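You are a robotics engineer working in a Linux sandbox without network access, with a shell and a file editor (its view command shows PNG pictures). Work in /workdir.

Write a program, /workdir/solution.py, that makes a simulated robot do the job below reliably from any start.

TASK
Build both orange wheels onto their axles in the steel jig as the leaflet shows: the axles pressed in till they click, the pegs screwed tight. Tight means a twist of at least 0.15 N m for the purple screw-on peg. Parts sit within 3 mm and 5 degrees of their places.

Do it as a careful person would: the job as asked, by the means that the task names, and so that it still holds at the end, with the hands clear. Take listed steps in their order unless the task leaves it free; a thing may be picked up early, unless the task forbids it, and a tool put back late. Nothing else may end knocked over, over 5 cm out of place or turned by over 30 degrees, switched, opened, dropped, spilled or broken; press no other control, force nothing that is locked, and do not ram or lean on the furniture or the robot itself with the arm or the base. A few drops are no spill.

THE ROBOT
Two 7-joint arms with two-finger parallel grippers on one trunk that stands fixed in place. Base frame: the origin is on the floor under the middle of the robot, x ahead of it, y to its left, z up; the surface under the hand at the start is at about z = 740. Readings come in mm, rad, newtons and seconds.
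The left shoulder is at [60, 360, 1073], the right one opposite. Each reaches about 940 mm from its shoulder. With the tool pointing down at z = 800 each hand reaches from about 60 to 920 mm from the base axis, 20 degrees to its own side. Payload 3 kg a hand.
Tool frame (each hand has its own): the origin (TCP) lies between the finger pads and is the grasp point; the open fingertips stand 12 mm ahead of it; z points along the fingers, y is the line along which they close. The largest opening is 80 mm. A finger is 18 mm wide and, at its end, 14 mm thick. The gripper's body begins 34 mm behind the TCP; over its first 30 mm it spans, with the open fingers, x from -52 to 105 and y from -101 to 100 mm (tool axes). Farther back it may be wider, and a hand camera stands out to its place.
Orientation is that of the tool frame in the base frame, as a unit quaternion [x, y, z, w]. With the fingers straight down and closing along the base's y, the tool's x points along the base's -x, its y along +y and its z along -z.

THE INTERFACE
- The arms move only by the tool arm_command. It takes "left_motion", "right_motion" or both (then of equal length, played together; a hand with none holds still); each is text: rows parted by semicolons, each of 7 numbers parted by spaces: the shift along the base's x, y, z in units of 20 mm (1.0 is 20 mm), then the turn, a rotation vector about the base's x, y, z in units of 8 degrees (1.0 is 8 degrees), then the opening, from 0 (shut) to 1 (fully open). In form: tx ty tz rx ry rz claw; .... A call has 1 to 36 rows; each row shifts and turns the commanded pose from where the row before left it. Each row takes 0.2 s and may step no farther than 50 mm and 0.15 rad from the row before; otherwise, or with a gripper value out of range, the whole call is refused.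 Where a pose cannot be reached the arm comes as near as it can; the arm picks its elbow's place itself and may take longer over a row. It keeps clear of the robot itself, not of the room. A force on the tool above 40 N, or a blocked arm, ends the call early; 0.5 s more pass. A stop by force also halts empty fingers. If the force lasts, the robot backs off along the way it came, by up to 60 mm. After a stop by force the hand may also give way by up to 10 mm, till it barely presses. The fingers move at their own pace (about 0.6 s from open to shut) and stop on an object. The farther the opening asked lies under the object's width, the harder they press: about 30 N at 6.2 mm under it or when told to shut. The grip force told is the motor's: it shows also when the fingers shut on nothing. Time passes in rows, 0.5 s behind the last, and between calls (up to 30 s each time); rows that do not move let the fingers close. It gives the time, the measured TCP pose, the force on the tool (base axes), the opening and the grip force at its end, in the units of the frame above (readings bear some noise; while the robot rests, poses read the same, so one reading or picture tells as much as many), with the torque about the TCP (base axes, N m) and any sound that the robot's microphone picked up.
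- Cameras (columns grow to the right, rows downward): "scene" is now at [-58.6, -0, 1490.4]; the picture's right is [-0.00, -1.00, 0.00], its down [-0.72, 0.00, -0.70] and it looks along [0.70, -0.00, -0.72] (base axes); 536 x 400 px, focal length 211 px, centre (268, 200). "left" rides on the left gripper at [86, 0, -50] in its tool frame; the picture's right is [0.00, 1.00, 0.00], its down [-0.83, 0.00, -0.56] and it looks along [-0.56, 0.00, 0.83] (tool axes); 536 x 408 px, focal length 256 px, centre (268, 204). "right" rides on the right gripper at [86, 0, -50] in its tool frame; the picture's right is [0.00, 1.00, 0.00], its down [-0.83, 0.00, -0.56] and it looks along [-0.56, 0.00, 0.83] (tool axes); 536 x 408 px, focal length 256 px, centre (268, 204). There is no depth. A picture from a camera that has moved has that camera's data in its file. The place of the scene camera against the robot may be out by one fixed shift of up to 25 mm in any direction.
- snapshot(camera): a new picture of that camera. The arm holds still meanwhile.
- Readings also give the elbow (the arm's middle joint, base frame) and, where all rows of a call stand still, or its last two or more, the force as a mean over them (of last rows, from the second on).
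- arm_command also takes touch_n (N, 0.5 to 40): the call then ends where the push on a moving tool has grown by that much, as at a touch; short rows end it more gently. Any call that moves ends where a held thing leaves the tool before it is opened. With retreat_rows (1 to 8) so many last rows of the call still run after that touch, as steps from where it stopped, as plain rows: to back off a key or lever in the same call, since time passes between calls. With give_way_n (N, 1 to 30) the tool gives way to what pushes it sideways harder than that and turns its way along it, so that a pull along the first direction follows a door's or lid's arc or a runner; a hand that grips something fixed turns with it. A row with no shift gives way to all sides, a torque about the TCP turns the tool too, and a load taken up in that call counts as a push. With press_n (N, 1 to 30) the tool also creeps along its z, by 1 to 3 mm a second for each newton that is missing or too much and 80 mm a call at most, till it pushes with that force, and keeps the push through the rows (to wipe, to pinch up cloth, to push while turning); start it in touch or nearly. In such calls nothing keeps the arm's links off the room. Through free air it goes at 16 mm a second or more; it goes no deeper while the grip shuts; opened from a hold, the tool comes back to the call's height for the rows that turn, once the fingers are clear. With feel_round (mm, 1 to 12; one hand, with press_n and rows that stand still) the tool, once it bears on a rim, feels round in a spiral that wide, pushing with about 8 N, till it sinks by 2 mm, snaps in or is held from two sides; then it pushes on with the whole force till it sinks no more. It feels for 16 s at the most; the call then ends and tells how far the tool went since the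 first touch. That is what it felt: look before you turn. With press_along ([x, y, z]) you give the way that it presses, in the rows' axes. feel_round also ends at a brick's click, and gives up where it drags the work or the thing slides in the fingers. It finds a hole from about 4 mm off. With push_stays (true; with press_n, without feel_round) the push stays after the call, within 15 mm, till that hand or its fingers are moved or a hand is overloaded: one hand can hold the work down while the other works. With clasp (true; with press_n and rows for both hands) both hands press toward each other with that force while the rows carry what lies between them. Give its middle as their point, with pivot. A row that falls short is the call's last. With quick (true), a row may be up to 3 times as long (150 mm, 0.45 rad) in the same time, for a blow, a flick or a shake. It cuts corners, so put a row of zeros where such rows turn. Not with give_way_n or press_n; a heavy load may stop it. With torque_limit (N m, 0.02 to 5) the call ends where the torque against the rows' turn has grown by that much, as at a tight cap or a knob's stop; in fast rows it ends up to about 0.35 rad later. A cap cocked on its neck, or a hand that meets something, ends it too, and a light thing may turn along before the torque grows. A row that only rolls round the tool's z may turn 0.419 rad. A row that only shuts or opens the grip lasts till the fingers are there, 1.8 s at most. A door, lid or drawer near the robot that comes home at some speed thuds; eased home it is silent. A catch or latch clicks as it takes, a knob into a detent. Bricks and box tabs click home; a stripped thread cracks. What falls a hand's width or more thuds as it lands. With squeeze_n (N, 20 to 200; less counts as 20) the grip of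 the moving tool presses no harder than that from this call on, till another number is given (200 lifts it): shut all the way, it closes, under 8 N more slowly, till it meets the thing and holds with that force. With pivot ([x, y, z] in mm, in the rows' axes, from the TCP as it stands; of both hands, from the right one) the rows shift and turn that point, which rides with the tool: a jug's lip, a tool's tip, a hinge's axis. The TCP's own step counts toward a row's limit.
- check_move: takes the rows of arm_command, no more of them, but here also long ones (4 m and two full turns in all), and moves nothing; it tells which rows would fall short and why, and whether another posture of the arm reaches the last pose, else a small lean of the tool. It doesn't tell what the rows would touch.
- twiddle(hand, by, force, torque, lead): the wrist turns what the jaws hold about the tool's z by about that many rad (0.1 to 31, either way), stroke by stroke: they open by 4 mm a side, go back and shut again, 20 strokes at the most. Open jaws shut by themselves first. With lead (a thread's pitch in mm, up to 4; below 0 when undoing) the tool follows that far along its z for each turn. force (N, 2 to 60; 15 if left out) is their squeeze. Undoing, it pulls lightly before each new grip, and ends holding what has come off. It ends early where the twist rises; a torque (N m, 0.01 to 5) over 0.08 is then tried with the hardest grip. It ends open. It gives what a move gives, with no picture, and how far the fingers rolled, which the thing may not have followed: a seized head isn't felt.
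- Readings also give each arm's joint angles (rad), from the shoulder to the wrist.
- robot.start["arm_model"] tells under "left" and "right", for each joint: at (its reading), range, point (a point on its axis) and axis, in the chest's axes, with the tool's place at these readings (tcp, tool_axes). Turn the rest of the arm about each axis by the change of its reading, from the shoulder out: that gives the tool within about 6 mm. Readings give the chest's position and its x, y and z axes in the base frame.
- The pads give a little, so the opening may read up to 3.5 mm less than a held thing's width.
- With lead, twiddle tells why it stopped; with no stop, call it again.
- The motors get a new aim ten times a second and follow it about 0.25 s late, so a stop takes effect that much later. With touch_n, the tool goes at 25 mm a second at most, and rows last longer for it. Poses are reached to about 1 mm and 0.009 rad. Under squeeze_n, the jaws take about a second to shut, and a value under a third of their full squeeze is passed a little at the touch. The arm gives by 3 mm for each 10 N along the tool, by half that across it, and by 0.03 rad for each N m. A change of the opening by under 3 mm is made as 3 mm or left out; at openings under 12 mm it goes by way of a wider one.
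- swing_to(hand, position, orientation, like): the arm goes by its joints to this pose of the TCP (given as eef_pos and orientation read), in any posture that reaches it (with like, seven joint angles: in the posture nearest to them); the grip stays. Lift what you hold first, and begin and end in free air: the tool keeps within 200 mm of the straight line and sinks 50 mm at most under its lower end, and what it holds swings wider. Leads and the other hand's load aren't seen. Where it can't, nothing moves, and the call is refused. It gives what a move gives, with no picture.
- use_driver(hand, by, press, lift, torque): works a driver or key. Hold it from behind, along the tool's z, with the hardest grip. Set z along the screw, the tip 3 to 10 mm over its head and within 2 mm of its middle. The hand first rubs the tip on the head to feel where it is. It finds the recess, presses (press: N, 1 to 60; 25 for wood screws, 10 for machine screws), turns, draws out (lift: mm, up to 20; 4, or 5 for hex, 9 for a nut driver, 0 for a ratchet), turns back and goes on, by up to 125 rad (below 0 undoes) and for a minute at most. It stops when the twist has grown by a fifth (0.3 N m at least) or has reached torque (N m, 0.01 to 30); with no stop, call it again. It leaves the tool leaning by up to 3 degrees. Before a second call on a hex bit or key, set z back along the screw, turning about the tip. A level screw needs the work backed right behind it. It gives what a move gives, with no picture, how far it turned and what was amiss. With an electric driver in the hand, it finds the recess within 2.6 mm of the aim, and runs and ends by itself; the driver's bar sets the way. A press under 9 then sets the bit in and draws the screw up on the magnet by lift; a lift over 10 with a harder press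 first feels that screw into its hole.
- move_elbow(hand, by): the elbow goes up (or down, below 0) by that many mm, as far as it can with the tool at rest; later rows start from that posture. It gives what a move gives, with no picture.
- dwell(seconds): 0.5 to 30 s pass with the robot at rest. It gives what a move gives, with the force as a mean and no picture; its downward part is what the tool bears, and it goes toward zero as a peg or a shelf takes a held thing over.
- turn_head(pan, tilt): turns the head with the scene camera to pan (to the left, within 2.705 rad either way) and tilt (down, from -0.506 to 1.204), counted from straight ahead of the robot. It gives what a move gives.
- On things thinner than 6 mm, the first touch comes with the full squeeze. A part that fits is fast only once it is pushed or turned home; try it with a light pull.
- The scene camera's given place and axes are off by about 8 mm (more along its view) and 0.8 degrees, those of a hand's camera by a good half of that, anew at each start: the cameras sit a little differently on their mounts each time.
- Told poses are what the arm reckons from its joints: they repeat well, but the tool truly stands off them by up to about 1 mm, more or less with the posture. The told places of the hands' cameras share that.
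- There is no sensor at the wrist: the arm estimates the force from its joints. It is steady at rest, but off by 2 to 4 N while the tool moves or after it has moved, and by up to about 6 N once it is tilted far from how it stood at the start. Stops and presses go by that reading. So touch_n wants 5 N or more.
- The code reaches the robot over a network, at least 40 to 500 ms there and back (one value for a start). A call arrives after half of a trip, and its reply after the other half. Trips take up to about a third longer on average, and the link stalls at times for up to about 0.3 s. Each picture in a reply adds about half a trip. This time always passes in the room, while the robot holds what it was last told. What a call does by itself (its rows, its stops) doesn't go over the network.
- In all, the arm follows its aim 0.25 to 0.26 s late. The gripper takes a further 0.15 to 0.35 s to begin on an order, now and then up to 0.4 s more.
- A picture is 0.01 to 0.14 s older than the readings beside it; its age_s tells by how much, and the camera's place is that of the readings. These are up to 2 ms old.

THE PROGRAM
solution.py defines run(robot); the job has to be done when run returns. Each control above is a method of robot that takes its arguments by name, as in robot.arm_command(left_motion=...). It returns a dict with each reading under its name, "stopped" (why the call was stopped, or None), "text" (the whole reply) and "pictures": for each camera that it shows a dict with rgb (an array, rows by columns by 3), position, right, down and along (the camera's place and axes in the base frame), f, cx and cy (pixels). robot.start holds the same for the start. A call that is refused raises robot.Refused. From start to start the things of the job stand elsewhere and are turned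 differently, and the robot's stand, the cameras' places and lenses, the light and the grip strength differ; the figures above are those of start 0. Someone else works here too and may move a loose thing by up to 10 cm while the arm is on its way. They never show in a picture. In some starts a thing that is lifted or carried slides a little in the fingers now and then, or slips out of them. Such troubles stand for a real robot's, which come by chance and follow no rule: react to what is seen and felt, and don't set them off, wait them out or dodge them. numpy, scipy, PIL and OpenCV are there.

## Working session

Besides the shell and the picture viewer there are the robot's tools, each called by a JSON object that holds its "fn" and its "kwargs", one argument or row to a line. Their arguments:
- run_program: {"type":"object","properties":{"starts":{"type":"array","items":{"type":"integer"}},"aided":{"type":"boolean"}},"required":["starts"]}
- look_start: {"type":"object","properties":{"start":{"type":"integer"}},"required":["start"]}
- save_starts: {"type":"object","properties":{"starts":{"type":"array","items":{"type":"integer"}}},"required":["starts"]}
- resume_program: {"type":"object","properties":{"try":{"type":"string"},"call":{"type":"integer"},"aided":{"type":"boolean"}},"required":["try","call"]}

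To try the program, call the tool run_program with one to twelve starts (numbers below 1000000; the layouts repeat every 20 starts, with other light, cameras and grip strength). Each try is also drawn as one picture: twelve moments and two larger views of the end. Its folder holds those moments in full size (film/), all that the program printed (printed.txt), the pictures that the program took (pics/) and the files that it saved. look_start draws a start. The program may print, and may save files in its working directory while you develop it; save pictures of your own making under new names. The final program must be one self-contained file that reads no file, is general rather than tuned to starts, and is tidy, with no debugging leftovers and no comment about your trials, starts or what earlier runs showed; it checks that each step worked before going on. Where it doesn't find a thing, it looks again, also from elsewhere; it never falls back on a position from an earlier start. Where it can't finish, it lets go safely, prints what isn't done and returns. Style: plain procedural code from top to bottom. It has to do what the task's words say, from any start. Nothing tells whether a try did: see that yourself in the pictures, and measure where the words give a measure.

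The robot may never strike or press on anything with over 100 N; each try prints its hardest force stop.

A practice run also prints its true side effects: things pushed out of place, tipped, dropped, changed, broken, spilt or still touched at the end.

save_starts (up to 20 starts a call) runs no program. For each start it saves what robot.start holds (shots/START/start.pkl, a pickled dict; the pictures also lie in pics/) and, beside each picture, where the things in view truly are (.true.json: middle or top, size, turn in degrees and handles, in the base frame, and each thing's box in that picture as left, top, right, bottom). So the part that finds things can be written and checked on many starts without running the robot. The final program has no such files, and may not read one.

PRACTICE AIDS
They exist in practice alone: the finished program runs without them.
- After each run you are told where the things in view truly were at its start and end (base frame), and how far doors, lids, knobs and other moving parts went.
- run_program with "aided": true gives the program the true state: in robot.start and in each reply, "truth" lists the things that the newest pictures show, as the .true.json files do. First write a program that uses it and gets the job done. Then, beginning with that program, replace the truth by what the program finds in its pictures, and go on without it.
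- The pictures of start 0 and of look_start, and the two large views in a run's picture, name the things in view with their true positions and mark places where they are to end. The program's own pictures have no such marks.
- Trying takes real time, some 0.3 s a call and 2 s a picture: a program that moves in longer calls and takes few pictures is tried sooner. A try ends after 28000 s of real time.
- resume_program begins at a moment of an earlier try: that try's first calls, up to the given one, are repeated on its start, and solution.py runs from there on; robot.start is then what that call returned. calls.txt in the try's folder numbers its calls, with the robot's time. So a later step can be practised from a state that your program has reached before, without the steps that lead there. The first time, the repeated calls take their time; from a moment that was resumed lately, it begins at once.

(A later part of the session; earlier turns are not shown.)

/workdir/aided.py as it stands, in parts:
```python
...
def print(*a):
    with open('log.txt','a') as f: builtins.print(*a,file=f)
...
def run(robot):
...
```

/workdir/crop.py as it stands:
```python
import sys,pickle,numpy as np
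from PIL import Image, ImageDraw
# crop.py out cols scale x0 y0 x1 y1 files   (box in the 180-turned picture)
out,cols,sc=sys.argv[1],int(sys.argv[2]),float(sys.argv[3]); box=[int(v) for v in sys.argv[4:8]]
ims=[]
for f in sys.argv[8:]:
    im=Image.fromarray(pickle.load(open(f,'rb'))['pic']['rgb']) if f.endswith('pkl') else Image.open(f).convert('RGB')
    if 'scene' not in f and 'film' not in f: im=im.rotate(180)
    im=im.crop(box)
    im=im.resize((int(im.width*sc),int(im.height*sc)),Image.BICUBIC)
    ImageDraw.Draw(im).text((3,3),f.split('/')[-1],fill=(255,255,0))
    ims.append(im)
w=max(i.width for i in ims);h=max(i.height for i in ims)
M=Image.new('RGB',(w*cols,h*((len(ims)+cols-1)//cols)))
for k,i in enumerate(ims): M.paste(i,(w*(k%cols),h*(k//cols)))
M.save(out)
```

{"fn": "run_program", "kwargs": {
  "starts": [22,23,24,26,27,28,29,31,32,33,35,37],
  "aided": true
}}

```text
start 22: the program ran to its end; ended at 469 s after 283 calls; force stops 0; side effects: none; picture: runs/008_start22/film.png
truly, at the start (base frame, mm): short gold spacer middle [646.0, 231.0, 764.0], turned -90.0 degrees; blue wheel bearing middle [571.0, 231.0, 763.0], turned -90.0 degrees; short gold spacer middle [646.0, -159.0, 764.0], turned -90.0 degrees; blue wheel bearing middle [571.0, 301.0, 763.0], turned -90.0 degrees; silver core tube middle [571.0, 371.0, 765.0], turned -90.0 degrees; orange scooter wheel middle [746.0, 316.0, 774.0], turned -90.0 degrees; long red spacer middle [646.0, 301.0, 767.0], turned -90.0 degrees; blue wheel bearing middle [571.0, -159.0, 763.0], turned -90.0 degrees; long red spacer middle [646.0, -229.0, 767.0], turned -90.0 degrees; blue wheel bearing middle [571.0, -229.0, 763.0], turned -90.0 degrees; silver core tube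 middle [571.0, -299.0, 765.0], turned -90.0 degrees; orange scooter wheel middle [746.0, -244.0, 774.0], turned -90.0 degrees; silver short axle middle [751.0, -124.0, 782.0], turned -90.0 degrees; purple screw-on peg middle [525.0, 340.0, 775.0], turned -80.0 degrees; black long axle middle [751.0, 196.0, 788.0], turned -90.0 degrees; purple screw-on peg middle [646.0, -299.0, 775.0], turned -90.0 degrees
truly, at the end (base frame, mm): blue wheel bearing middle [616.0, 106.0, 812.0], turned -103.0 degrees; orange scooter wheel middle [616.0, 106.0, 804.0], turned -111.0 degrees; blue wheel bearing middle [616.0, -34.0, 818.0], turned -82.0 degrees; long red spacer middle [616.0, -34.0, 829.0], turned -87.0 degrees; orange scooter wheel middle [616.0, -33.0, 810.0], turned -69.0 degrees; purple screw-on peg middle [616.0, 106.0, 855.0], turned -99.0 degrees; black long axle middle [616.0, -34.0, 811.0], turned -112.0 degrees; purple screw-on peg middle [616.0, -34.0, 867.0], turned -66.0 degrees; teal t-shirt middle [776.0, -488.0, 775.0], its own corners (two of the hem, then the upper outer ends) [[781.0, -407.0, 742.0], [799.0, -483.0, 741.0], [678.0, -504.0, 741.0], [849.0, -427.0, 743.0]], the middle of its top edge [724.0, -580.0, 742.0], 17% lying open; steel wheel jig middle [616.0, 36.0, 767.0], turned -90.0 degrees; wheel board middle [666.0, 36.0, 754.0], turned -90.0 degrees

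start 23: the program ran to its end; ended at 329 s after 278 calls; force stops 0; side effects: none; picture: runs/008_start23/film.png
truly, at the start (base frame, mm): short gold spacer middle [646.0, 231.0, 764.0], turned -90.0 degrees; blue wheel bearing middle [571.0, 231.0, 763.0], turned -90.0 degrees; short gold spacer middle [646.0, -159.0, 764.0], turned -90.0 degrees; blue wheel bearing middle [571.0, 301.0, 763.0], turned -90.0 degrees; silver core tube middle [571.0, 371.0, 765.0], turned -90.0 degrees; orange scooter wheel middle [746.0, 316.0, 774.0], turned -90.0 degrees; long red spacer middle [646.0, 301.0, 767.0], turned -90.0 degrees; blue wheel bearing middle [571.0, -159.0, 763.0], turned -90.0 degrees; long red spacer middle [646.0, -229.0, 767.0], turned -90.0 degrees; blue wheel bearing middle [571.0, -229.0, 763.0], turned -90.0 degrees; silver core tube middle [571.0, -299.0, 765.0], turned -90.0 degrees; orange scooter wheel middle [746.0, -244.0, 774.0], turned -90.0 degrees; silver short axle middle [751.0, -124.0, 782.0], turned -90.0 degrees; purple screw-on peg middle [707.0, 135.0, 775.0], turned 33.0 degrees; black long axle middle [751.0, 196.0, 788.0], turned -90.0 degrees; purple screw-on peg middle [646.0, -299.0, 775.0], turned -90.0 degrees
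truly, at the end (base frame, mm): short gold spacer middle [616.0, 106.0, 820.0], turned -96.0 degrees; blue wheel bearing middle [616.0, 106.0, 812.0], turned -97.0 degrees; orange scooter wheel middle [616.0, 105.0, 804.0], turned -110.0 degrees; blue wheel bearing middle [616.0, -34.0, 818.0], turned -81.0 degrees; long red spacer middle [616.0, -34.0, 829.0], turned -87.0 degrees; orange scooter wheel middle [616.0, -34.0, 810.0], turned -70.0 degrees; silver short axle middle [616.0, 106.0, 805.0], turned -65.0 degrees; purple screw-on peg middle [751.0, 78.0, 775.0], turned 35.0 degrees; black long axle middle [616.0, -34.0, 811.0], turned -112.0 degrees; purple screw-on peg middle [616.0, -34.0, 867.0], turned -66.0 degrees; teal t-shirt middle [776.0, -488.0, 775.0], its own corners (two of the hem, then the upper outer ends) [[781.0, -407.0, 742.0], [799.0, -483.0, 741.0], [678.0, -504.0, 741.0], [849.0, -427.0, 743.0]], the middle of its top edge [724.0, -580.0, 742.0], 17% lying open; steel wheel jig middle [616.0, 36.0, 767.0], turned -90.0 degrees; wheel board middle [666.0, 36.0, 754.0], turned -90.0 degrees

start 24: the program ran to its end; ended at 383 s after 302 calls; force stops 0; side effects: none; picture: runs/008_start24/film.png
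truly, at the start (base frame, mm): short gold spacer middle [596.0, 181.0, 764.0], turned -90.0 degrees; blue wheel bearing middle [521.0, 181.0, 763.0], turned -90.0 degrees; short gold spacer middle [596.0, -209.0, 764.0], turned -90.0 degrees; blue wheel bearing middle [521.0, 251.0, 763.0], turned -90.0 degrees; silver core tube middle [521.0, 321.0, 765.0], turned -90.0 degrees; orange scooter wheel middle [696.0, 266.0, 774.0], turned -90.0 degrees; long red spacer middle [596.0, 251.0, 767.0], turned -90.0 degrees; long red spacer middle [596.0, -279.0, 767.0], turned -90.0 degrees; orange scooter wheel middle [696.0, -294.0, 774.0], turned -90.0 degrees; silver short axle middle [701.0, -174.0, 782.0], turned -90.0 degrees; purple screw-on peg middle [693.0, 92.0, 775.0], turned 50.0 degrees; black long axle middle [701.0, 146.0, 788.0], turned -90.0 degrees; purple screw-on peg middle [635.0, -392.0, 775.0], turned -74.0 degrees; steel wheel jig middle [566.0, -14.0, 767.0], turned -90.0 degrees; wheel board middle [616.0, -14.0, 754.0], turned -90.0 degrees; wheel leaflet middle [878.0, -14.0, 873.0], turned -90.0 degrees
truly, at the end (base frame, mm): blue wheel bearing middle [566.0, 55.0, 812.0], turned -106.0 degrees; orange scooter wheel middle [566.0, 55.0, 804.0], turned -112.0 degrees; blue wheel bearing middle [565.0, -84.0, 818.0], turned -81.0 degrees; long red spacer middle [565.0, -85.0, 829.0], turned -77.0 degrees; orange scooter wheel middle [565.0, -84.0, 810.0], turned -67.0 degrees; purple screw-on peg middle [566.0, 56.0, 855.0], turned 42.0 degrees; black long axle middle [565.0, -84.0, 811.0], turned -116.0 degrees; purple screw-on peg middle [565.0, -84.0, 867.0], turned -43.0 degrees; teal t-shirt middle [726.0, -538.0, 775.0], its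 own corners (two of the hem, then the upper outer ends) [[731.0, -457.0, 742.0], [749.0, -533.0, 741.0], [628.0, -554.0, 741.0], [799.0, -477.0, 743.0]], the middle of its top edge [674.0, -630.0, 742.0], 17% lying open; steel wheel jig middle [565.0, -14.0, 767.0], turned -90.0 degrees; wheel board middle [616.0, -14.0, 754.0], turned -90.0 degrees

start 26: the program ran to its end; ended at 320 s after 275 calls; force stops 0; side effects: none; picture: runs/008_start26/film.png
truly, at the start (base frame, mm): short gold spacer middle [596.0, 281.0, 764.0], turned -90.0 degrees; blue wheel bearing middle [521.0, 281.0, 763.0], turned -90.0 degrees; short gold spacer middle [596.0, -109.0, 764.0], turned -90.0 degrees; blue wheel bearing middle [521.0, 351.0, 763.0], turned -90.0 degrees; silver core tube middle [521.0, 421.0, 765.0], turned -90.0 degrees; orange scooter wheel middle [696.0, 366.0, 774.0], turned -90.0 degrees; long red spacer middle [596.0, 351.0, 767.0], turned -90.0 degrees; blue wheel bearing middle [521.0, -109.0, 763.0], turned -90.0 degrees; long red spacer middle [596.0, -179.0, 767.0], turned -90.0 degrees; blue wheel bearing middle [521.0, -179.0, 763.0], turned -90.0 degrees; silver core tube middle [521.0, -249.0, 765.0], turned -90.0 degrees; orange scooter wheel middle [696.0, -194.0, 774.0], turned -90.0 degrees; silver short axle middle [701.0, -74.0, 782.0], turned -90.0 degrees; purple screw-on peg middle [658.0, 196.0, 775.0], turned -83.0 degrees; black long axle middle [701.0, 246.0, 788.0], turned -90.0 degrees; purple screw-on peg middle [641.0, -338.0, 757.0], turned -176.0 degrees
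truly, at the end (base frame, mm): blue wheel bearing middle [566.0, 156.0, 812.0], turned -105.0 degrees; orange scooter wheel middle [566.0, 156.0, 804.0], turned -112.0 degrees; blue wheel bearing middle [566.0, 16.0, 818.0], turned -81.0 degrees; long red spacer middle [566.0, 16.0, 829.0], turned -71.0 degrees; orange scooter wheel middle [566.0, 16.0, 810.0], turned -68.0 degrees; purple screw-on peg middle [566.0, 156.0, 855.0], turned -90.0 degrees; black long axle middle [566.0, 16.0, 811.0], turned -113.0 degrees; purple screw-on peg middle [641.0, -338.0, 757.0], turned -176.0 degrees; teal t-shirt middle [726.0, -438.0, 775.0], its own corners (two of the hem, then the upper outer ends) [[731.0, -357.0, 742.0], [749.0, -433.0, 741.0], [628.0, -454.0, 741.0], [799.0, -377.0, 743.0]], the middle of its top edge [674.0, -530.0, 742.0], 17% lying open; steel wheel jig middle [566.0, 86.0, 767.0], turned -90.0 degrees; wheel board middle [616.0, 86.0, 754.0], turned -90.0 degrees

start 27: the program ran to its end; ended at 345 s after 283 calls; force stops 0; side effects: none; picture: runs/008_start27/film.png
truly, at the start (base frame, mm): short gold spacer middle [696.0, 231.0, 764.0], turned -90.0 degrees; blue wheel bearing middle [621.0, 231.0, 763.0], turned -90.0 degrees; short gold spacer middle [696.0, -159.0, 764.0], turned -90.0 degrees; blue wheel bearing middle [621.0, 301.0, 763.0], turned -90.0 degrees; silver core tube middle [621.0, 371.0, 765.0], turned -90.0 degrees; orange scooter wheel middle [796.0, 316.0, 774.0], turned -90.0 degrees; long red spacer middle [696.0, 301.0, 767.0], turned -90.0 degrees; blue wheel bearing middle [621.0, -159.0, 763.0], turned -90.0 degrees; long red spacer middle [696.0, -229.0, 767.0], turned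 -90.0 degrees; blue wheel bearing middle [621.0, -229.0, 763.0], turned -90.0 degrees; silver core tube middle [621.0, -299.0, 765.0], turned -90.0 degrees; orange scooter wheel middle [796.0, -244.0, 774.0], turned -90.0 degrees; silver short axle middle [801.0, -124.0, 782.0], turned -90.0 degrees; purple screw-on peg middle [665.0, 395.0, 775.0], turned 16.0 degrees; black long axle middle [801.0, 196.0, 788.0], turned -90.0 degrees; purple screw-on peg middle [671.0, -299.0, 775.0], turned -56.0 degrees
truly, at the end (base frame, mm): blue wheel bearing middle [666.0, 106.0, 812.0], turned -104.0 degrees; orange scooter wheel middle [666.0, 105.0, 804.0], turned -110.0 degrees; blue wheel bearing middle [666.0, -34.0, 818.0], turned -80.0 degrees; long red spacer middle [666.0, -34.0, 829.0], turned -79.0 degrees; orange scooter wheel middle [666.0, -34.0, 810.0], turned -71.0 degrees; purple screw-on peg middle [666.0, 106.0, 855.0], turned -10.0 degrees; black long axle middle [666.0, -34.0, 811.0], turned -109.0 degrees; purple screw-on peg middle [666.0, -34.0, 867.0], turned -34.0 degrees; teal t-shirt middle [826.0, -488.0, 775.0], its own corners (two of the hem, then the upper outer ends) [[831.0, -407.0, 742.0], [849.0, -483.0, 741.0], [728.0, -504.0, 741.0], [899.0, -427.0, 743.0]], the middle of its top edge [774.0, -580.0, 742.0], 17% lying open; steel wheel jig middle [666.0, 36.0, 767.0], turned -90.0 degrees; wheel board middle [716.0, 36.0, 754.0], turned -90.0 degrees

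start 28: the program ran to its end; ended at 325 s after 281 calls; force stops 0; side effects: none; picture: runs/008_start28/film.png
truly, at the start (base frame, mm): short gold spacer middle [696.0, 281.0, 764.0], turned -90.0 degrees; blue wheel bearing middle [621.0, 281.0, 763.0], turned -90.0 degrees; short gold spacer middle [696.0, -109.0, 764.0], turned -90.0 degrees; blue wheel bearing middle [621.0, 351.0, 763.0], turned -90.0 degrees; silver core tube middle [621.0, 421.0, 765.0], turned -90.0 degrees; orange scooter wheel middle [796.0, 366.0, 774.0], turned -90.0 degrees; long red spacer middle [696.0, 351.0, 767.0], turned -90.0 degrees; blue wheel bearing middle [621.0, -109.0, 763.0], turned -90.0 degrees; long red spacer middle [696.0, -179.0, 767.0], turned -90.0 degrees; blue wheel bearing middle [621.0, -179.0, 763.0], turned -90.0 degrees; silver core tube middle [621.0, -249.0, 765.0], turned -90.0 degrees; orange scooter wheel middle [796.0, -194.0, 774.0], turned -90.0 degrees; silver short axle middle [801.0, -74.0, 782.0], turned -90.0 degrees; purple screw-on peg middle [675.0, 433.0, 775.0], turned 95.0 degrees; black long axle middle [801.0, 246.0, 788.0], turned -90.0 degrees; purple screw-on peg middle [822.0, -290.0, 775.0], turned -73.0 degrees
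truly, at the end (base frame, mm): blue wheel bearing middle [666.0, 156.0, 812.0], turned -101.0 degrees; orange scooter wheel middle [666.0, 156.0, 804.0], turned -109.0 degrees; blue wheel bearing middle [666.0, 17.0, 818.0], turned -80.0 degrees; long red spacer middle [666.0, 17.0, 829.0], turned -76.0 degrees; orange scooter wheel middle [666.0, 17.0, 810.0], turned -71.0 degrees; purple screw-on peg middle [666.0, 156.0, 855.0], turned 70.0 degrees; black long axle middle [666.0, 16.0, 811.0], turned -109.0 degrees; purple screw-on peg middle [666.0, 16.0, 867.0], turned -46.0 degrees; teal t-shirt middle [826.0, -437.0, 775.0], its own corners (two of the hem, then the upper outer ends) [[831.0, -357.0, 742.0], [849.0, -433.0, 741.0], [728.0, -454.0, 741.0], [899.0, -377.0, 743.0]], the middle of its top edge [774.0, -530.0, 742.0], 17% lying open; steel wheel jig middle [666.0, 86.0, 767.0], turned -90.0 degrees; wheel board middle [716.0, 86.0, 754.0], turned -90.0 degrees

start 29: the program ran to its end; ended at 331 s after 271 calls; force stops 0; side effects: none; picture: runs/008_start29/film.png
truly, at the start (base frame, mm): short gold spacer middle [746.0, 181.0, 764.0], turned -90.0 degrees; blue wheel bearing middle [671.0, 181.0, 763.0], turned -90.0 degrees; short gold spacer middle [746.0, -209.0, 764.0], turned -90.0 degrees; blue wheel bearing middle [671.0, 251.0, 763.0], turned -90.0 degrees; silver core tube middle [671.0, 321.0, 765.0], turned -90.0 degrees; orange scooter wheel middle [846.0, 266.0, 774.0], turned -90.0 degrees; long red spacer middle [746.0, 251.0, 767.0], turned -90.0 degrees; blue wheel bearing middle [671.0, -209.0, 763.0], turned -90.0 degrees; long red spacer middle [746.0, -279.0, 767.0], turned -90.0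 degrees; blue wheel bearing middle [671.0, -279.0, 763.0], turned -90.0 degrees; silver core tube middle [671.0, -349.0, 765.0], turned -90.0 degrees; orange scooter wheel middle [846.0, -294.0, 774.0], turned -90.0 degrees; silver short axle middle [851.0, -174.0, 782.0], turned -90.0 degrees; purple screw-on peg middle [746.0, 321.0, 775.0], turned -90.0 degrees; black long axle middle [851.0, 146.0, 788.0], turned -90.0 degrees; purple screw-on peg middle [746.0, -338.0, 775.0], turned 69.0 degrees
truly, at the end (base frame, mm): blue wheel bearing middle [716.0, 56.0, 812.0], turned -101.0 degrees; orange scooter wheel middle [716.0, 55.0, 804.0], turned -108.0 degrees; blue wheel bearing middle [716.0, -84.0, 818.0], turned -79.0 degrees; long red spacer middle [716.0, -84.0, 829.0], turned -103.0 degrees; orange scooter wheel middle [716.0, -84.0, 810.0], turned -72.0 degrees; purple screw-on peg middle [716.0, 56.0, 855.0], turned -112.0 degrees; black long axle middle [716.0, -84.0, 811.0], turned -109.0 degrees; purple screw-on peg middle [716.0, -84.0, 867.0], turned 92.0 degrees; teal t-shirt middle [876.0, -538.0, 775.0], its own corners (two of the hem, then the upper outer ends) [[881.0, -457.0, 742.0], [899.0, -533.0, 741.0], [778.0, -554.0, 741.0], [949.0, -477.0, 743.0]], the middle of its top edge [824.0, -630.0, 742.0], 17% lying open; steel wheel jig middle [716.0, -14.0, 767.0], turned -90.0 degrees; wheel board middle [766.0, -14.0, 754.0], turned -90.0 degrees

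start 31: the program ran to its end; ended at 361 s after 287 calls; force stops 0; side effects: none; picture: runs/008_start31/film.png
truly, at the start (base frame, mm): short gold spacer middle [596.0, 131.0, 764.0], turned -90.0 degrees; blue wheel bearing middle [521.0, 131.0, 763.0], turned -90.0 degrees; short gold spacer middle [596.0, -259.0, 764.0], turned -90.0 degrees; blue wheel bearing middle [521.0, 201.0, 763.0], turned -90.0 degrees; silver core tube middle [521.0, 271.0, 765.0], turned -90.0 degrees; orange scooter wheel middle [696.0, 216.0, 774.0], turned -90.0 degrees; long red spacer middle [596.0, 201.0, 767.0], turned -90.0 degrees; blue wheel bearing middle [521.0, -259.0, 763.0], turned -90.0 degrees; long red spacer middle [596.0, -329.0, 767.0], turned -90.0 degrees; blue wheel bearing middle [521.0, -329.0, 763.0], turned -90.0 degrees; silver core tube middle [521.0, -399.0, 765.0], turned -90.0 degrees; orange scooter wheel middle [696.0, -344.0, 774.0], turned -90.0 degrees; silver short axle middle [701.0, -224.0, 782.0], turned -90.0 degrees; purple screw-on peg middle [514.0, 310.0, 775.0], turned -162.0 degrees; black long axle middle [701.0, 96.0, 788.0], turned -90.0 degrees; purple screw-on peg middle [674.0, -442.0, 775.0], turned 123.0 degrees
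truly, at the end (base frame, mm): blue wheel bearing middle [566.0, 5.0, 812.0], turned -101.0 degrees; orange scooter wheel middle [566.0, 5.0, 804.0], turned -112.0 degrees; blue wheel bearing middle [567.0, -134.0, 818.0], turned -79.0 degrees; long red spacer middle [567.0, -134.0, 829.0], turned -69.0 degrees; orange scooter wheel middle [567.0, -134.0, 810.0], turned -67.0 degrees; purple screw-on peg middle [566.0, 6.0, 855.0], turned 169.0 degrees; black long axle middle [567.0, -134.0, 811.0], turned -113.0 degrees; purple screw-on peg middle [567.0, -134.0, 867.0], turned 155.0 degrees; teal t-shirt middle [726.0, -588.0, 775.0], its own corners (two of the hem, then the upper outer ends) [[731.0, -507.0, 742.0], [749.0, -583.0, 741.0], [628.0, -604.0, 741.0], [799.0, -527.0, 743.0]], the middle of its top edge [674.0, -680.0, 742.0], 17% lying open; steel wheel jig middle [567.0, -64.0, 767.0], turned -90.0 degrees; wheel board middle [616.0, -64.0, 754.0], turned -90.0 degrees

start 32: the program ran to its end; ended at 322 s after 272 calls; force stops 0; side effects: none; picture: runs/008_start32/film.png
truly, at the start (base frame, mm): short gold spacer middle [746.0, 231.0, 764.0], turned -90.0 degrees; blue wheel bearing middle [671.0, 231.0, 763.0], turned -90.0 degrees; short gold spacer middle [746.0, -159.0, 764.0], turned -90.0 degrees; blue wheel bearing middle [671.0, 301.0, 763.0], turned -90.0 degrees; silver core tube middle [671.0, 371.0, 765.0], turned -90.0 degrees; orange scooter wheel middle [846.0, 316.0, 774.0], turned -90.0 degrees; long red spacer middle [746.0, 301.0, 767.0], turned -90.0 degrees; blue wheel bearing middle [671.0, -159.0, 763.0], turned -90.0 degrees; long red spacer middle [746.0, -229.0, 767.0], turned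 -90.0 degrees; blue wheel bearing middle [671.0, -229.0, 763.0], turned -90.0 degrees; silver core tube middle [671.0, -299.0, 765.0], turned -90.0 degrees; orange scooter wheel middle [846.0, -244.0, 774.0], turned -90.0 degrees; silver short axle middle [851.0, -124.0, 782.0], turned -90.0 degrees; purple screw-on peg middle [574.0, 364.0, 757.0], turned 89.0 degrees; black long axle middle [851.0, 196.0, 788.0], turned -90.0 degrees; purple screw-on peg middle [734.0, -332.0, 775.0], turned -97.0 degrees
truly, at the end (base frame, mm): orange scooter wheel middle [716.0, 106.0, 804.0], turned -108.0 degrees; orange scooter wheel middle [841.0, -238.0, 776.0], turned -98.0 degrees; purple screw-on peg middle [574.0, 364.0, 757.0], turned 89.0 degrees; purple screw-on peg middle [716.0, -34.0, 867.0], turned -75.0 degrees; teal t-shirt middle [876.0, -487.0, 775.0], its own corners (two of the hem, then the upper outer ends) [[881.0, -407.0, 742.0], [899.0, -483.0, 741.0], [778.0, -504.0, 741.0], [949.0, -427.0, 743.0]], the middle of its top edge [824.0, -580.0, 742.0], 17% lying open; steel wheel jig middle [716.0, 36.0, 767.0], turned -90.0 degrees; wheel board middle [766.0, 36.0, 754.0], turned -90.0 degrees

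start 33: the program ran to its end; ended at 315 s after 269 calls; force stops 0; side effects: none; picture: runs/008_start33/film.png
truly, at the start (base frame, mm): short gold spacer middle [646.0, 231.0, 764.0], turned -90.0 degrees; blue wheel bearing middle [571.0, 231.0, 763.0], turned -90.0 degrees; short gold spacer middle [646.0, -159.0, 764.0], turned -90.0 degrees; blue wheel bearing middle [571.0, 301.0, 763.0], turned -90.0 degrees; silver core tube middle [571.0, 371.0, 765.0], turned -90.0 degrees; orange scooter wheel middle [746.0, 316.0, 774.0], turned -90.0 degrees; long red spacer middle [646.0, 301.0, 767.0], turned -90.0 degrees; blue wheel bearing middle [571.0, -159.0, 763.0], turned -90.0 degrees; long red spacer middle [646.0, -229.0, 767.0], turned -90.0 degrees; blue wheel bearing middle [571.0, -229.0, 763.0], turned -90.0 degrees; silver core tube middle [571.0, -299.0, 765.0], turned -90.0 degrees; orange scooter wheel middle [746.0, -244.0, 774.0], turned -90.0 degrees; silver short axle middle [751.0, -124.0, 782.0], turned -90.0 degrees; purple screw-on peg middle [469.0, 406.0, 757.0], turned -95.0 degrees; black long axle middle [751.0, 196.0, 788.0], turned -90.0 degrees; purple screw-on peg middle [646.0, -299.0, 775.0], turned -90.0 degrees
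truly, at the end (base frame, mm): orange scooter wheel middle [617.0, 106.0, 794.0], turned -111.0 degrees; blue wheel bearing middle [571.0, -229.0, 763.0], turned -90.0 degrees; orange scooter wheel middle [746.0, -244.0, 774.0], turned -93.0 degrees; purple screw-on peg middle [469.0, 406.0, 757.0], turned -95.0 degrees; purple screw-on peg middle [616.0, -34.0, 867.0], turned -68.0 degrees; teal t-shirt middle [776.0, -488.0, 775.0], its own corners (two of the hem, then the upper outer ends) [[781.0, -407.0, 742.0], [799.0, -483.0, 741.0], [678.0, -504.0, 741.0], [849.0, -427.0, 743.0]], the middle of its top edge [724.0, -580.0, 742.0], 17% lying open; steel wheel jig middle [616.0, 36.0, 767.0], turned -90.0 degrees; wheel board middle [666.0, 36.0, 754.0], turned -90.0 degrees

start 35: the program ran to its end; ended at 322 s after 272 calls; force stops 0; side effects: none; picture: runs/008_start35/film.png
truly, at the start (base frame, mm): short gold spacer middle [596.0, 281.0, 764.0], turned -90.0 degrees; blue wheel bearing middle [521.0, 281.0, 763.0], turned -90.0 degrees; short gold spacer middle [596.0, -109.0, 764.0], turned -90.0 degrees; blue wheel bearing middle [521.0, 351.0, 763.0], turned -90.0 degrees; silver core tube middle [521.0, 421.0, 765.0], turned -90.0 degrees; orange scooter wheel middle [696.0, 366.0, 774.0], turned -90.0 degrees; long red spacer middle [596.0, 351.0, 767.0], turned -90.0 degrees; blue wheel bearing middle [521.0, -109.0, 763.0], turned -90.0 degrees; long red spacer middle [596.0, -179.0, 767.0], turned -90.0 degrees; blue wheel bearing middle [521.0, -179.0, 763.0], turned -90.0 degrees; silver core tube middle [521.0, -249.0, 765.0], turned -90.0 degrees; orange scooter wheel middle [696.0, -194.0, 774.0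], turned -90.0 degrees; silver short axle middle [701.0, -74.0, 782.0], turned -90.0 degrees; purple screw-on peg middle [658.0, 203.0, 775.0], turned -143.0 degrees; black long axle middle [701.0, 246.0, 788.0], turned -90.0 degrees; purple screw-on peg middle [424.0, -7.0, 757.0], turned 92.0 degrees
truly, at the end (base frame, mm): short gold spacer middle [566.0, 156.0, 820.0], turned -103.0 degrees; blue wheel bearing middle [566.0, 156.0, 812.0], turned -101.0 degrees; blue wheel bearing middle [566.0, 156.0, 795.0], turned -111.0 degrees; orange scooter wheel middle [696.0, 373.0, 776.0], turned -92.0 degrees; long red spacer middle [566.0, 16.0, 790.0], turned -122.0 degrees; blue wheel bearing middle [566.0, 16.0, 818.0], turned -84.0 degrees; long red spacer middle [566.0, 16.0, 829.0], turned -72.0 degrees; orange scooter wheel middle [566.0, 16.0, 810.0], turned -68.0 degrees; silver short axle middle [566.0, 156.0, 805.0], turned -66.0 degrees; purple screw-on peg middle [660.0, 204.0, 775.0], turned -145.0 degrees; black long axle middle [566.0, 16.0, 811.0], turned -110.0 degrees; purple screw-on peg middle [424.0, -7.0, 757.0], turned 92.0 degrees; teal t-shirt middle [726.0, -438.0, 775.0], its own corners (two of the hem, then the upper outer ends) [[731.0, -357.0, 742.0], [749.0, -433.0, 741.0], [628.0, -454.0, 741.0], [799.0, -377.0, 743.0]], the middle of its top edge [674.0, -530.0, 742.0], 17% lying open; steel wheel jig middle [566.0, 86.0, 767.0], turned -90.0 degrees; wheel board middle [616.0, 86.0, 754.0], turned -90.0 degrees

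start 37: the program ran to its end; ended at 356 s after 261 calls; force stops 0; side effects: none; picture: runs/008_start37/film.png
truly, at the start (base frame, mm): short gold spacer middle [696.0, 131.0, 764.0], turned -90.0 degrees; blue wheel bearing middle [621.0, 131.0, 763.0], turned -90.0 degrees; short gold spacer middle [696.0, -259.0, 764.0], turned -90.0 degrees; blue wheel bearing middle [621.0, 201.0, 763.0], turned -90.0 degrees; silver core tube middle [621.0, 271.0, 765.0], turned -90.0 degrees; orange scooter wheel middle [796.0, 216.0, 774.0], turned -90.0 degrees; long red spacer middle [696.0, 201.0, 767.0], turned -90.0 degrees; blue wheel bearing middle [621.0, -259.0, 763.0], turned -90.0 degrees; long red spacer middle [696.0, -329.0, 767.0], turned -90.0 degrees; blue wheel bearing middle [621.0, -329.0, 763.0], turned -90.0 degrees; silver core tube middle [621.0, -399.0, 765.0], turned -90.0 degrees; orange scooter wheel middle [796.0, -344.0, 774.0], turned -90.0 degrees; silver short axle middle [801.0, -224.0, 782.0], turned -90.0 degrees; purple screw-on peg middle [615.0, 363.0, 757.0], turned 5.0 degrees; black long axle middle [801.0, 96.0, 788.0], turned -90.0 degrees; purple screw-on peg middle [719.0, -443.0, 775.0], turned -94.0 degrees
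truly, at the end (base frame, mm): orange scooter wheel middle [670.0, 3.0, 794.0], turned -109.0 degrees; orange scooter wheel middle [666.0, -134.0, 810.0], turned -71.0 degrees; silver short axle middle [760.0, -154.0, 782.0], turned -92.0 degrees; purple screw-on peg middle [615.0, 363.0, 757.0], turned 5.0 degrees; purple screw-on peg middle [666.0, -134.0, 867.0], turned -66.0 degrees; teal t-shirt middle [826.0, -588.0, 775.0], its own corners (two of the hem, then the upper outer ends) [[831.0, -507.0, 742.0], [849.0, -583.0, 741.0], [728.0, -604.0, 741.0], [899.0, -527.0, 743.0]], the middle of its top edge [774.0, -680.0, 742.0], 17% lying open; steel wheel jig middle [666.0, -64.0, 767.0], turned -90.0 degrees; wheel board middle [716.0, -64.0, 754.0], turned -90.0 degrees
```

```bash
cd /workdir; python3 - <<'E'
import re,glob,numpy as np
rec=[]
for D in sorted(glob.glob('runs/008*')):
    L=open(D+'/log.txt').read().split('== ')[1:]
    print(D, L[-1].strip().split('\n')[-1][-20:], re.findall(r"'press_n': (\d+).*heard', '(\w+)",''.join(L)), set(re.findall(r"heard', '([^']+)",''.join(L))))
    for b in L:
        name=b.split('\n')[0]
        m=re.search(r"true \(\[(.*?)\], \[.*?\], (\d+), .*expected \[(.*?)\]",b)
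        flag=[w for w in('MOVED','LOST') if w in b]
        if m:
            d=np.array(eval(m[1]))-np.array(m[3].split(),float)
            if np.abs(d).max()>1.7 or int(m[2])>2: flag.append((d.round(1).tolist(),m[2]))
        st=[l[l.index('stopped'):][:100] for l in b.split('\n') if 'stopped' in l and 'changed by as much' not in l and 'feel' not in l and 'felt' not in l]
        if flag or st: print('   ',name,flag,st)
        o=re.search(r"offset \[(.*?)\]",b); i=re.search(r"seat \d+ in (\S+)",b); f=re.search(r"felt (.*) in (\S+) \[(.*?)\]",b,re.S)
        if o and i and not flag: rec.append((name.split()[0],np.linalg.norm(np.array(o[1].split(),float)).round(1),float(i[1]),float(f[2]) if f else None))
for n in sorted(set(r[0] for r in rec)):
    print(n,' '.join('%.1f:%.0f%s'%(r[1],r[2],'>%.0f'%r[3] if r[3] is not None else '') for r in sorted([r for r in rec if r[0]==n],key=lambda r:r[1])))
E
grep -h -A1 '  felt [^t]' runs/008*/log.txt | cut -c1-250 | head -8
```

```text
runs/008_start22 7.5 0.2 t 468.4 1051 [('16', 'snap'), ('16', 'snap')] {'snap'}
runs/008_start23 47.6 0.1 t 328.8 709 [('16', 'snap')] {'snap'}
    silver short right left [([-0.0, 0.2, -20.3], '1')] []
    peg left left ['MOVED', 'LOST', ([135.0, -28.5, -98.2], '0')] []
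runs/008_start24 7.2 0.1 t 382.8 1036 [('20', 'snap')] {'snap'}
runs/008_start26 80.0 0.0 t 320.0 713 [('16', 'snap')] {'snap'}
runs/008_start27 47.5 0.1 t 344.8 803 [('16', 'snap'), ('16', 'snap')] {'snap'}
runs/008_start28 47.1 0.2 t 325.2 850 [('16', 'snap')] {'snap'}
    gold left left [([-0.4, -0.7, 0.1], '4')] []
runs/008_start29 47.6 0.1 t 331.3 734 [('16', 'snap'), ('16', 'snap')] {'snap'}
runs/008_start31 46.4 0.1 t 360.8 837 [] {'snap'}
runs/008_start32 46.9 0.1 t 322.4 691 [('20', 'snap'), ('16', 'snap')] {'snap'}
    scooter right right ['LOST', ([-108.1, 314.8, -71.2], '0')] ['stopped in row 5 (right hand): the held thing left the tool; the commanded pose is now the measured ']
    peg right right ['MOVED'] []
runs/008_start33 47.5 0.1 t 315.3 626 [('16', 'snap')] {'snap'}
    bearing right right ['LOST', ([20.8, 269.9, -99.1], '180')] ['stopped in row 4 (right hand): the held thing left the tool; the commanded pose is now the measured ']
    scooter right right ['LOST', ([-122.8, 340.0, -80.7], '0')] ['stopped in row 4 (right hand): the held thing left the tool; the commanded pose is now the measured ']
runs/008_start35 79.8 0.0 t 322.0 697 [('16', 'snap')] {'snap'}
    black left right [([0.4, -0.0, -15.8], '1')] []
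    scooter left left ['LOST', ([9.3, 23.6, -86.6], '16')] ['stopped in row 4 (left hand): the held thing left the tool; the commanded pose is now the measured o']
    peg left left ['LOST', ([57.1, 30.9, -99.0], '3')] ['stopped in row 5 (left hand): the held thing left the tool; the commanded pose is now the measured o']
runs/008_start37 46.6 0.1 t 356.0 688 [('20', 'snap')] {'snap'}
    silver short right left ['LOST', ([28.5, -47.8, -54.3], '0')] ['stopped in row 7 (right hand): the held thing left the tool; the commanded pose is now the measured ']
bearing 0.1:33 0.3:41 0.4:41 0.4:27 0.4:40 0.4:20 0.6:1>27 0.6:21 0.6:20 0.6:26 0.7:1>44 0.7:26 0.7:42 0.8:1>47 0.8:3>47 0.8:14 0.8:41 0.8:30 0.9:2>21 0.9:27 0.9:26 0.9:41 0.9:41 0.9:41 0.9:30 1.0:20 1.0:1>27 1.0:2>27 1.1:14 1.1:27 1.1:2>44 1.1:43 1.2:10 1.2:41 1.2:14 1.2:42 1.3:42 1.3:40 1.5:13 1.6:1>47 1.6:-6>3 1.6:26 1.6:26 1.7:3>5 1.7:43 2.4:1>20 2.6:0>44
black 0.6:6 0.7:6 0.7:6 0.8:6 0.9:6 0.9:6 1.1:6 1.9:7 2.1:6 2.1:6 3.1:6
gold 0.4:20 0.4:42 0.4:21 0.4:41 0.4:23 0.5:41 0.6:41 0.6:41 0.6:20 0.7:8>22 0.8:2>47 0.8:21 0.9:1>47 1.0:21 1.0:22 1.0:2>46 1.0:20 1.1:8 1.2:2>47 1.4:6>22 1.7:2>6 1.8:0>47 2.0:20
peg 0.2:4 0.4:3 0.4:3 0.5:4 0.5:4 0.6:4 0.6:3 0.7:4 0.7:4 0.7:4 1.1:4 1.2:4 1.2:4 1.2:4 1.3:4 1.4:4
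red 0.3:2>48 0.3:42 0.6:2>48 0.7:26 0.8:26 0.9:26 0.9:2>27 0.9:44 0.9:26 0.9:43 1.0:26 1.1:2>48 1.1:26 1.1:43 1.1:42 1.2:2>26 1.3:1>48 1.3:42 1.7:26 1.9:26 2.1:42 2.3:0>49 2.6:4>8 2.8:1>26
scooter 0.4:44 0.5:50 0.6:50 0.7:50 0.7:46 0.8:50 0.9:44 0.9:44 0.9:50 0.9:44 1.0:50 1.0:50 1.0:44 1.1:50 1.1:47 1.5:44 1.5:44 1.8:44 1.8:44 2.1:44 2.3:37
silver 0.2:6 0.5:6 0.6:7 0.6:6 0.7:6 0.7:7 0.9:6 1.0:7 1.6:7 2.3:7
tube 0.2:41 0.3:39 0.4:41 0.6:37 0.6:43 0.7:37 0.7:1>37 0.8:41 0.8:2>43 0.8:42 0.8:42 1.0:37 1.1:40 1.2:3>6 1.2:8>9 1.3:40 1.4:37 1.4:42 1.4:2>43 1.6:0>37 1.8:1>8 1.9:0>37 2.0:1>38 2.2:42
  felt stopped in row 3 (right hand): it sank and bears again, or is held from two sides; the commanded pose is now the measured one  in 46.9 [0.5 0. ]
  felt true ([616.0, 106.0, 794.0], [789.0, 798.0], 0, -68.0)
--
  felt stopped in row 3 (left hand): it sank and bears again, or is held from two sides; the commanded pose is now the measured one  in 48.0 [-0.1 -0.8]
  felt true ([616.0, -34.0, 807.0], [800.0, 815.0], 0, -119.0)
--
  felt stopped in row 3 (left hand): it sank and bears again, or is held from two sides; the commanded pose is now the measured one  in 43.8 [ 0.2 -0.9]
  felt true ([617.0, 106.0, 796.0], [792.0, 799.0], 1, -108.0)
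```

```bash
cd /workdir; for s in 32 33 35 37; do grep -B1 -A4 'held thing left' runs/008_start$s/log.txt | grep -v -E '^(LOST|  true)' | cut -c1-330 | sed -e "s/'size[^]]*],//g" -e "s/'name': //g" -e 's/the commanded.*measured//'; done; grep -A9 '== silver' runs/008_start23/log.txt | tail -3|cut -c1-200; grep -h -B1 MOVED runs/008*/log.txt; python3 crop.py pics/a.png 8 1.9 210 130 330 250 runs/008*/s*lying.pkl; python3 crop.py pics/b.png 3 1 0 0 536 408 runs/008_start3*/s*lost.pkl
```

```text
r  [ 845.2 -244.1  794.4] e [0.1 0.  0.2] [-1. -4. -2.] F [-1.5, 1.2, 2.0] g 30.9 41.4 t 217.4 424  
r  [715.4 -34.3 894.6] e [ 108.1 -174.8    1.2] [   2.   -4. -263.] F [-0.3, 0.4, 0.0] g 0.0 30.8 t 219.1 431 stopped in row 5 (right hand): the held thing left the tool;  one 
r  [ 780.3 -139.2  960. ] e [-0.3 -0.2  0.3] [-2.  0. -2.] F [0.3, 1.7, 1.1] g 80.0 0.1 t 220.6 434  
[{'orange scooter wheel', 'centre': [716.0, 106.0, 804.0],  'yaw': -108.0, 'tilt': 0, 'foot_top_z': [792.0, 816.0]}, {'orange scooter wheel', 'centre': [841.0, -238.0, 776.0],  'yaw': -98.0, 'tilt': 16, 'foot_top_z': [743.0, 808.0]}]
r  [ 571.  -229.   772.5] e [0.5 0.5 0.1] [-6.  5. -0.] F [-0.6, 0.3, -0.4] g 20.8 23.4 t 140.3 260  
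r  [616.5 -33.7 874.6] e [ -39.8 -167.9    0.6] [  -5.    3. -239.] F [0.0, 0.9, -0.8] g 0.0 17.3 t 142.0 264 stopped in row 4 (right hand): the held thing left the tool;  one 
r  [ 593.8 -131.3  960. ] e [-0.6 -0.2  0. ] [-6. -2. -4.] F [-1.1, 0.8, -0.3] g 79.9 0.1 t 143.3 266  
[{'blue wheel bearing', 'centre': [571.0, 231.0, 763.0],  'yaw': -90.0, 'tilt': 0, 'foot_top_z': [760.0, 767.0]}, {'blue wheel bearing', 'centre': [597.0, 68.0, 767.0],  'yaw': 68.0, 'tilt': 180, 'foot_top_z': [764.0, 771.0]}, {'blue wheel bearing', 'cen
--
r  [ 746.  -244.   793.8] e [0.6 0.  0.5] [-4.  1. -3.] F [-0.3, 0.7, -0.3] g 31.0 22.9 t 204.1 370  
r  [616.5 -33.7 894.3] e [ 123.8 -200.     0.7] [  -4.   -1. -342.] F [-0.2, 1.2, -0.7] g 0.0 18.1 t 205.8 377 stopped in row 4 (right hand): the held thing left the tool;  one 
r  [ 681.3 -138.9  960. ] e [-1.1  0.1  0.5] [-2. -4. -4.] F [-0.6, 0.1, -0.6] g 79.5 0.1 t 207.1 379  
[{'orange scooter wheel', 'centre': [617.0, 106.0, 794.0],  'yaw': -111.0, 'tilt': 0, 'foot_top_z': [782.0, 806.0]}, {'orange scooter wheel', 'centre': [746.0, -244.0, 774.0],  'yaw': -93.0, 'tilt': 0, 'foot_top_z': [762.0, 786.0]}]
l  [696.  366.  793.8] e [ 0.3 -0.2  0. ] [2. 2. 2.] F [0.3, -0.2, 2.5] g 31.5 26.1 t 201.2 392  
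l  [566.3 155.9 881.8] e [120.7 194.4   0.6] [  5.   3. 367.] F [0.8, 0.5, 0.9] g 0.0 19.2 t 202.8 398 stopped in row 4 (left hand): the held thing left the tool;  one 
l  [631.1 260.9 960. ] e [1.  0.8 0.2] [ 2. -2. -4.] F [0.0, 0.9, 1.0] g 80.1 0.0 t 204.8 402  
[{'orange scooter wheel', 'centre': [696.0, 374.0, 776.0],  'yaw': -92.0, 'tilt': 16, 'foot_top_z': [749.0, 803.0]}, {'orange scooter wheel', 'centre': [696.0, -194.0, 774.0],  'yaw': -90.0, 'tilt': 0, 'foot_top_z': [762.0, 786.0]}]
--
l  [658. 203. 788.] e [0.  0.2 0.2] [-2.  0. -2.] F [0.7, 0.5, 0.8] g 34.6 26.5 t 302.3 663  
l  [566.  156.  886.2] e [34.9 18.1  2. ] [ 2. -9. 54.] F [2.0, 0.4, 0.9] g 0.0 20.6 t 303.9 670 stopped in row 5 (left hand): the held thing left the tool;  one 
l  [612.  179.5 960. ] e [ 0.3  0.4 -0.8] [2. 0. 4.] F [0.3, 0.2, 0.2] g 79.8 0.1 t 305.2 674  
[{'purple screw-on peg', 'centre': [660.0, 204.0, 775.0],  'yaw': -145.0, 'tilt': 0, 'foot_top_z': [752.0, 798.0]}, {'purple screw-on peg', 'centre': [424.0, -7.0, 757.0],  'yaw': 92.0, 'tilt': 90, 'foot_top_z': [733.0, 780.0]}]
r  [ 801. -224.  799.] e [0.  0.3 0.2] [-2. -0. -1.] F [0.2, 2.4, 1.1] g 7.0 37.3 t 38.4 53  
r  [666.    6.  843.2] e [  65.5 -111.2    9.8] [  -2.   -7. -181.] F [1.0, 1.3, -1.4] g 0.0 28.7 t 40.6 59 stopped in row 7 (right hand): the held thing left the tool;  one 
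r  [ 733.5 -109.   960. ] e [-0.2 -0.1  0.1] [ 0. -4.  4.] F [0.2, -0.6, 0.4] g 79.6 0.0 t 42.5 62  
[{'silver short axle', 'centre': [760.0, -153.0, 782.0],  'yaw': -92.0, 'tilt': 0, 'foot_top_z': [752.0, 813.0]}]
r  [ 751. -124.  799.] e [ 0.  -0.1 -0.7] [ 2. -3. -3.] F [-0.1, 0.2, 1.4] g 7.0 40.8 t 35.0 47  
r  [616.  106.  842.3] e [ 0.  -0.2  0.8] [ 1. -2. -3.] F [-1.6, -0.4, 2.7] g 6.2 41.3 t 38.0 54  
  true ([616.0, 106.0, 807.0], [776.0, 837.0], 1, -65.0) expected [616.02477067 105.82076103 827.3       ]
  true ([722.0, 115.0, 775.0], [752.0, 798.0], 0, 33.0)
MOVED
--
  true ([770.0, -287.0, 775.0], [752.0, 798.0], 0, -98.0)
MOVED
```

View /workdir/pics/a.png

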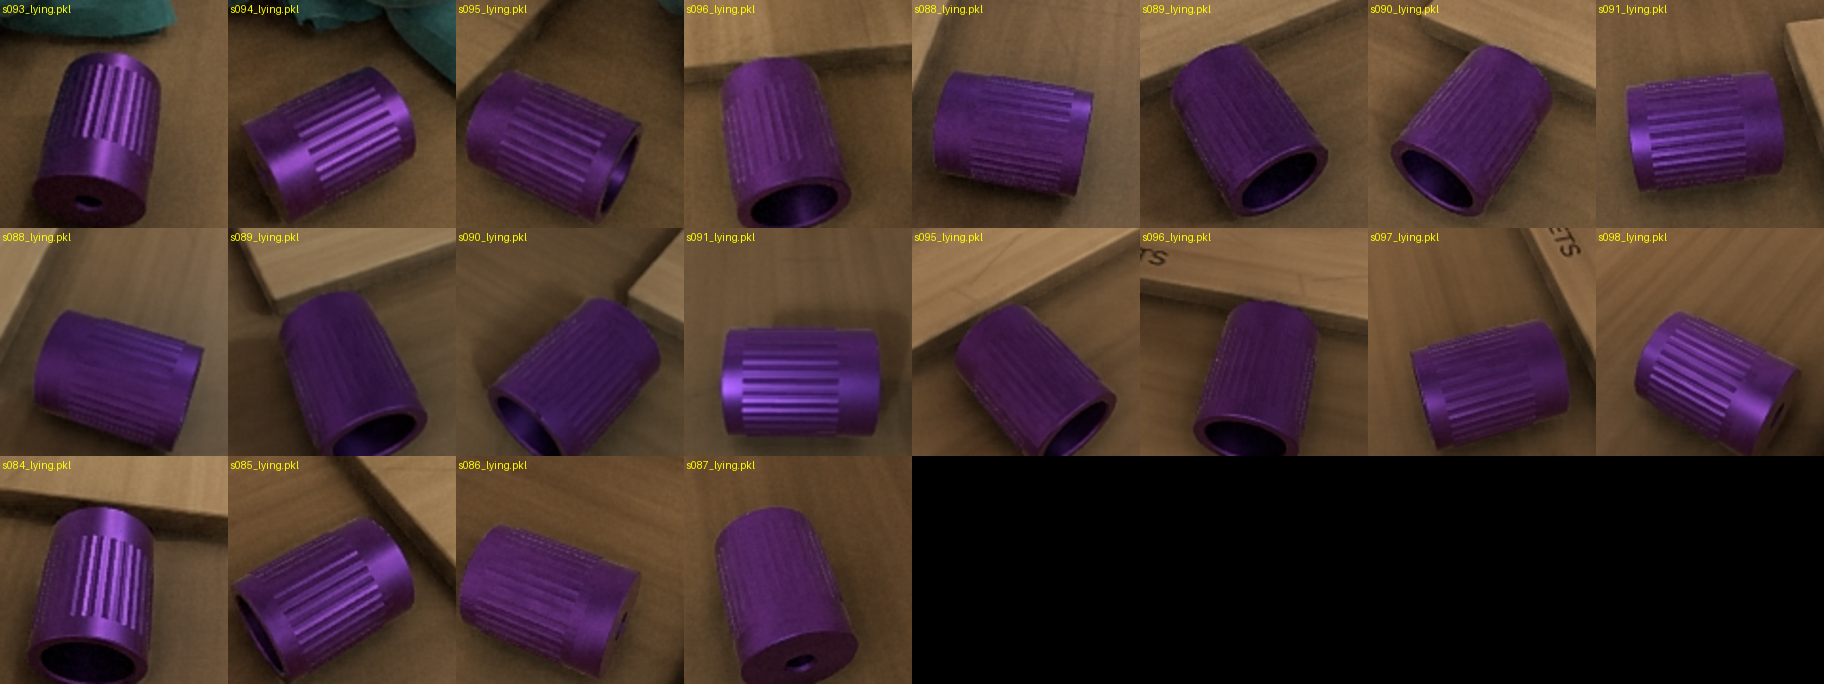

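View /workdir/pics/b.png

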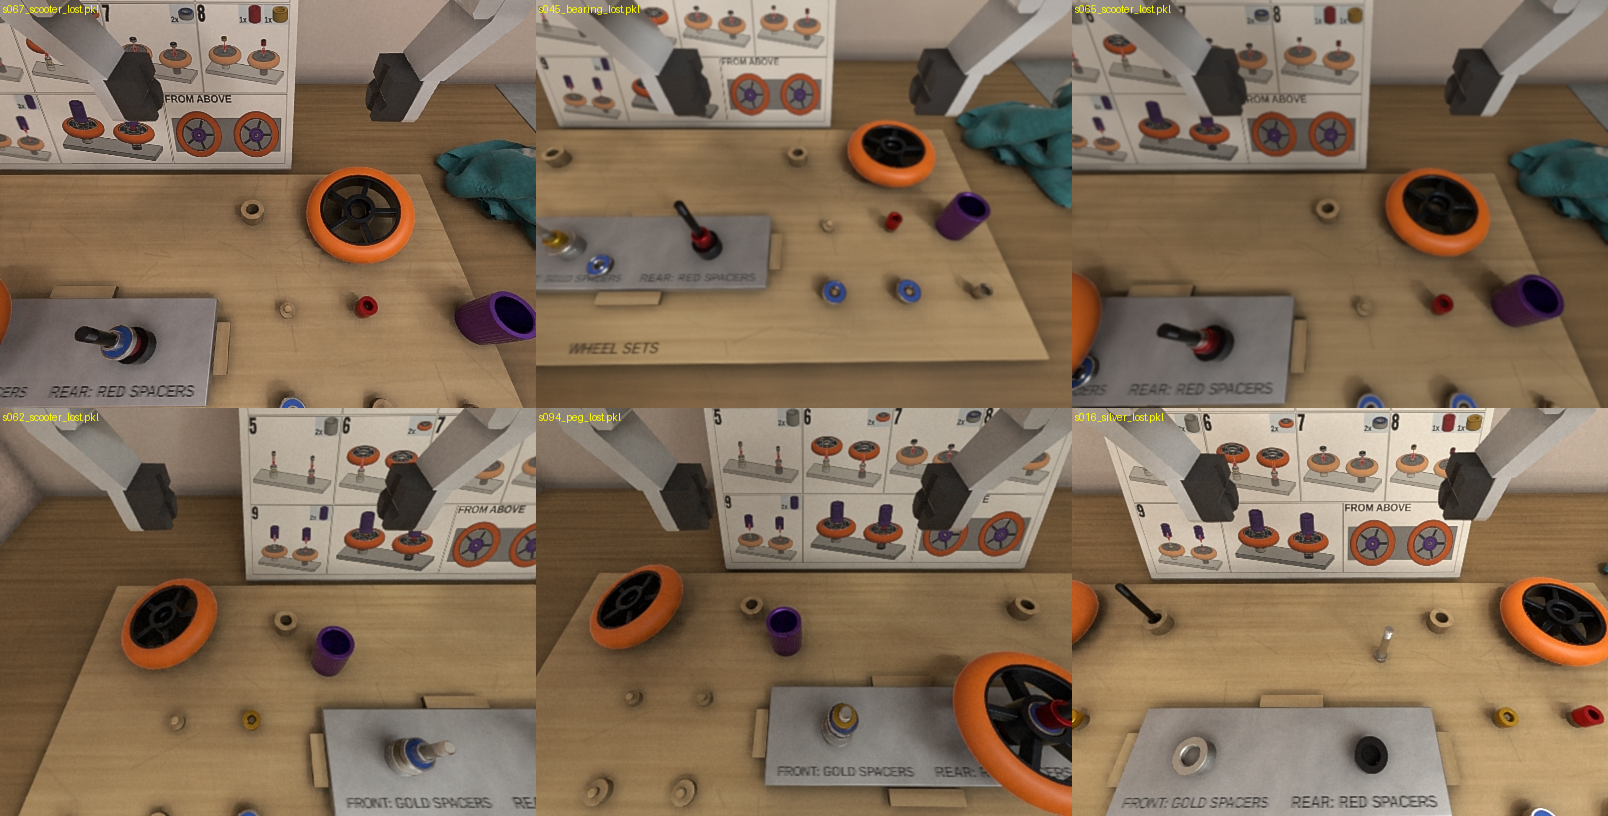

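```bash
cd /workdir; F=""; for n in tube_far gold_above silver_above bearing_over; do for s in 22 23 24 26 27 28 29 31 32 33 35 37; do F="$F $(ls runs/008_start$s/s*_$n.pkl | head -1)"; done; done; python3 crop.py pics/a.png 12 1.5 218 70 318 215 $F; python3 - <<'E'
import re,glob,subprocess
F=[]
for D in sorted(glob.glob('runs/008*')):
    fs=sorted(glob.glob(D+'/s*felt.pkl'))
    ms=re.findall(r"felt (?:stopped|None)(.*?) in (\S+) \[(.*?)\]\n  felt true (.*)",open(D+'/log.txt').read())
    for f,m in zip(fs,ms):
        if float(m[1])<12: print(f,m[0][20:90],m[1:]); n=int(f.split('/s')[-1][1:4]); F+=[glob.glob(D+'/s%03d*'%k)[0] for k in(n-2,n-1,n)]
subprocess.run(['python3','crop.py','pics/b.png','9','2','218','50','318','190']+F)
from PIL import Image
a=Image.open('pics/a.png');b=Image.open('pics/b.png');m=Image.new('RGB',(1800,a.height+b.height));m.paste(a,(0,0));m.paste(b,(0,a.height));m.save('pics/a.png')
E
```

```text
runs/008_start23/s017_silver_felt.pkl d): it sank and bears again, or is held from two sides; the commanded  ('-13.6', ' 0.1 -0.2', '([616.0, 106.0, 805.0], [775.0, 836.0], 0, -65.0)')Traceback (most recent call last):
  File "<stdin>", line 7, in <module>
ValueError: invalid literal for int() with base 10: '17_'
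```

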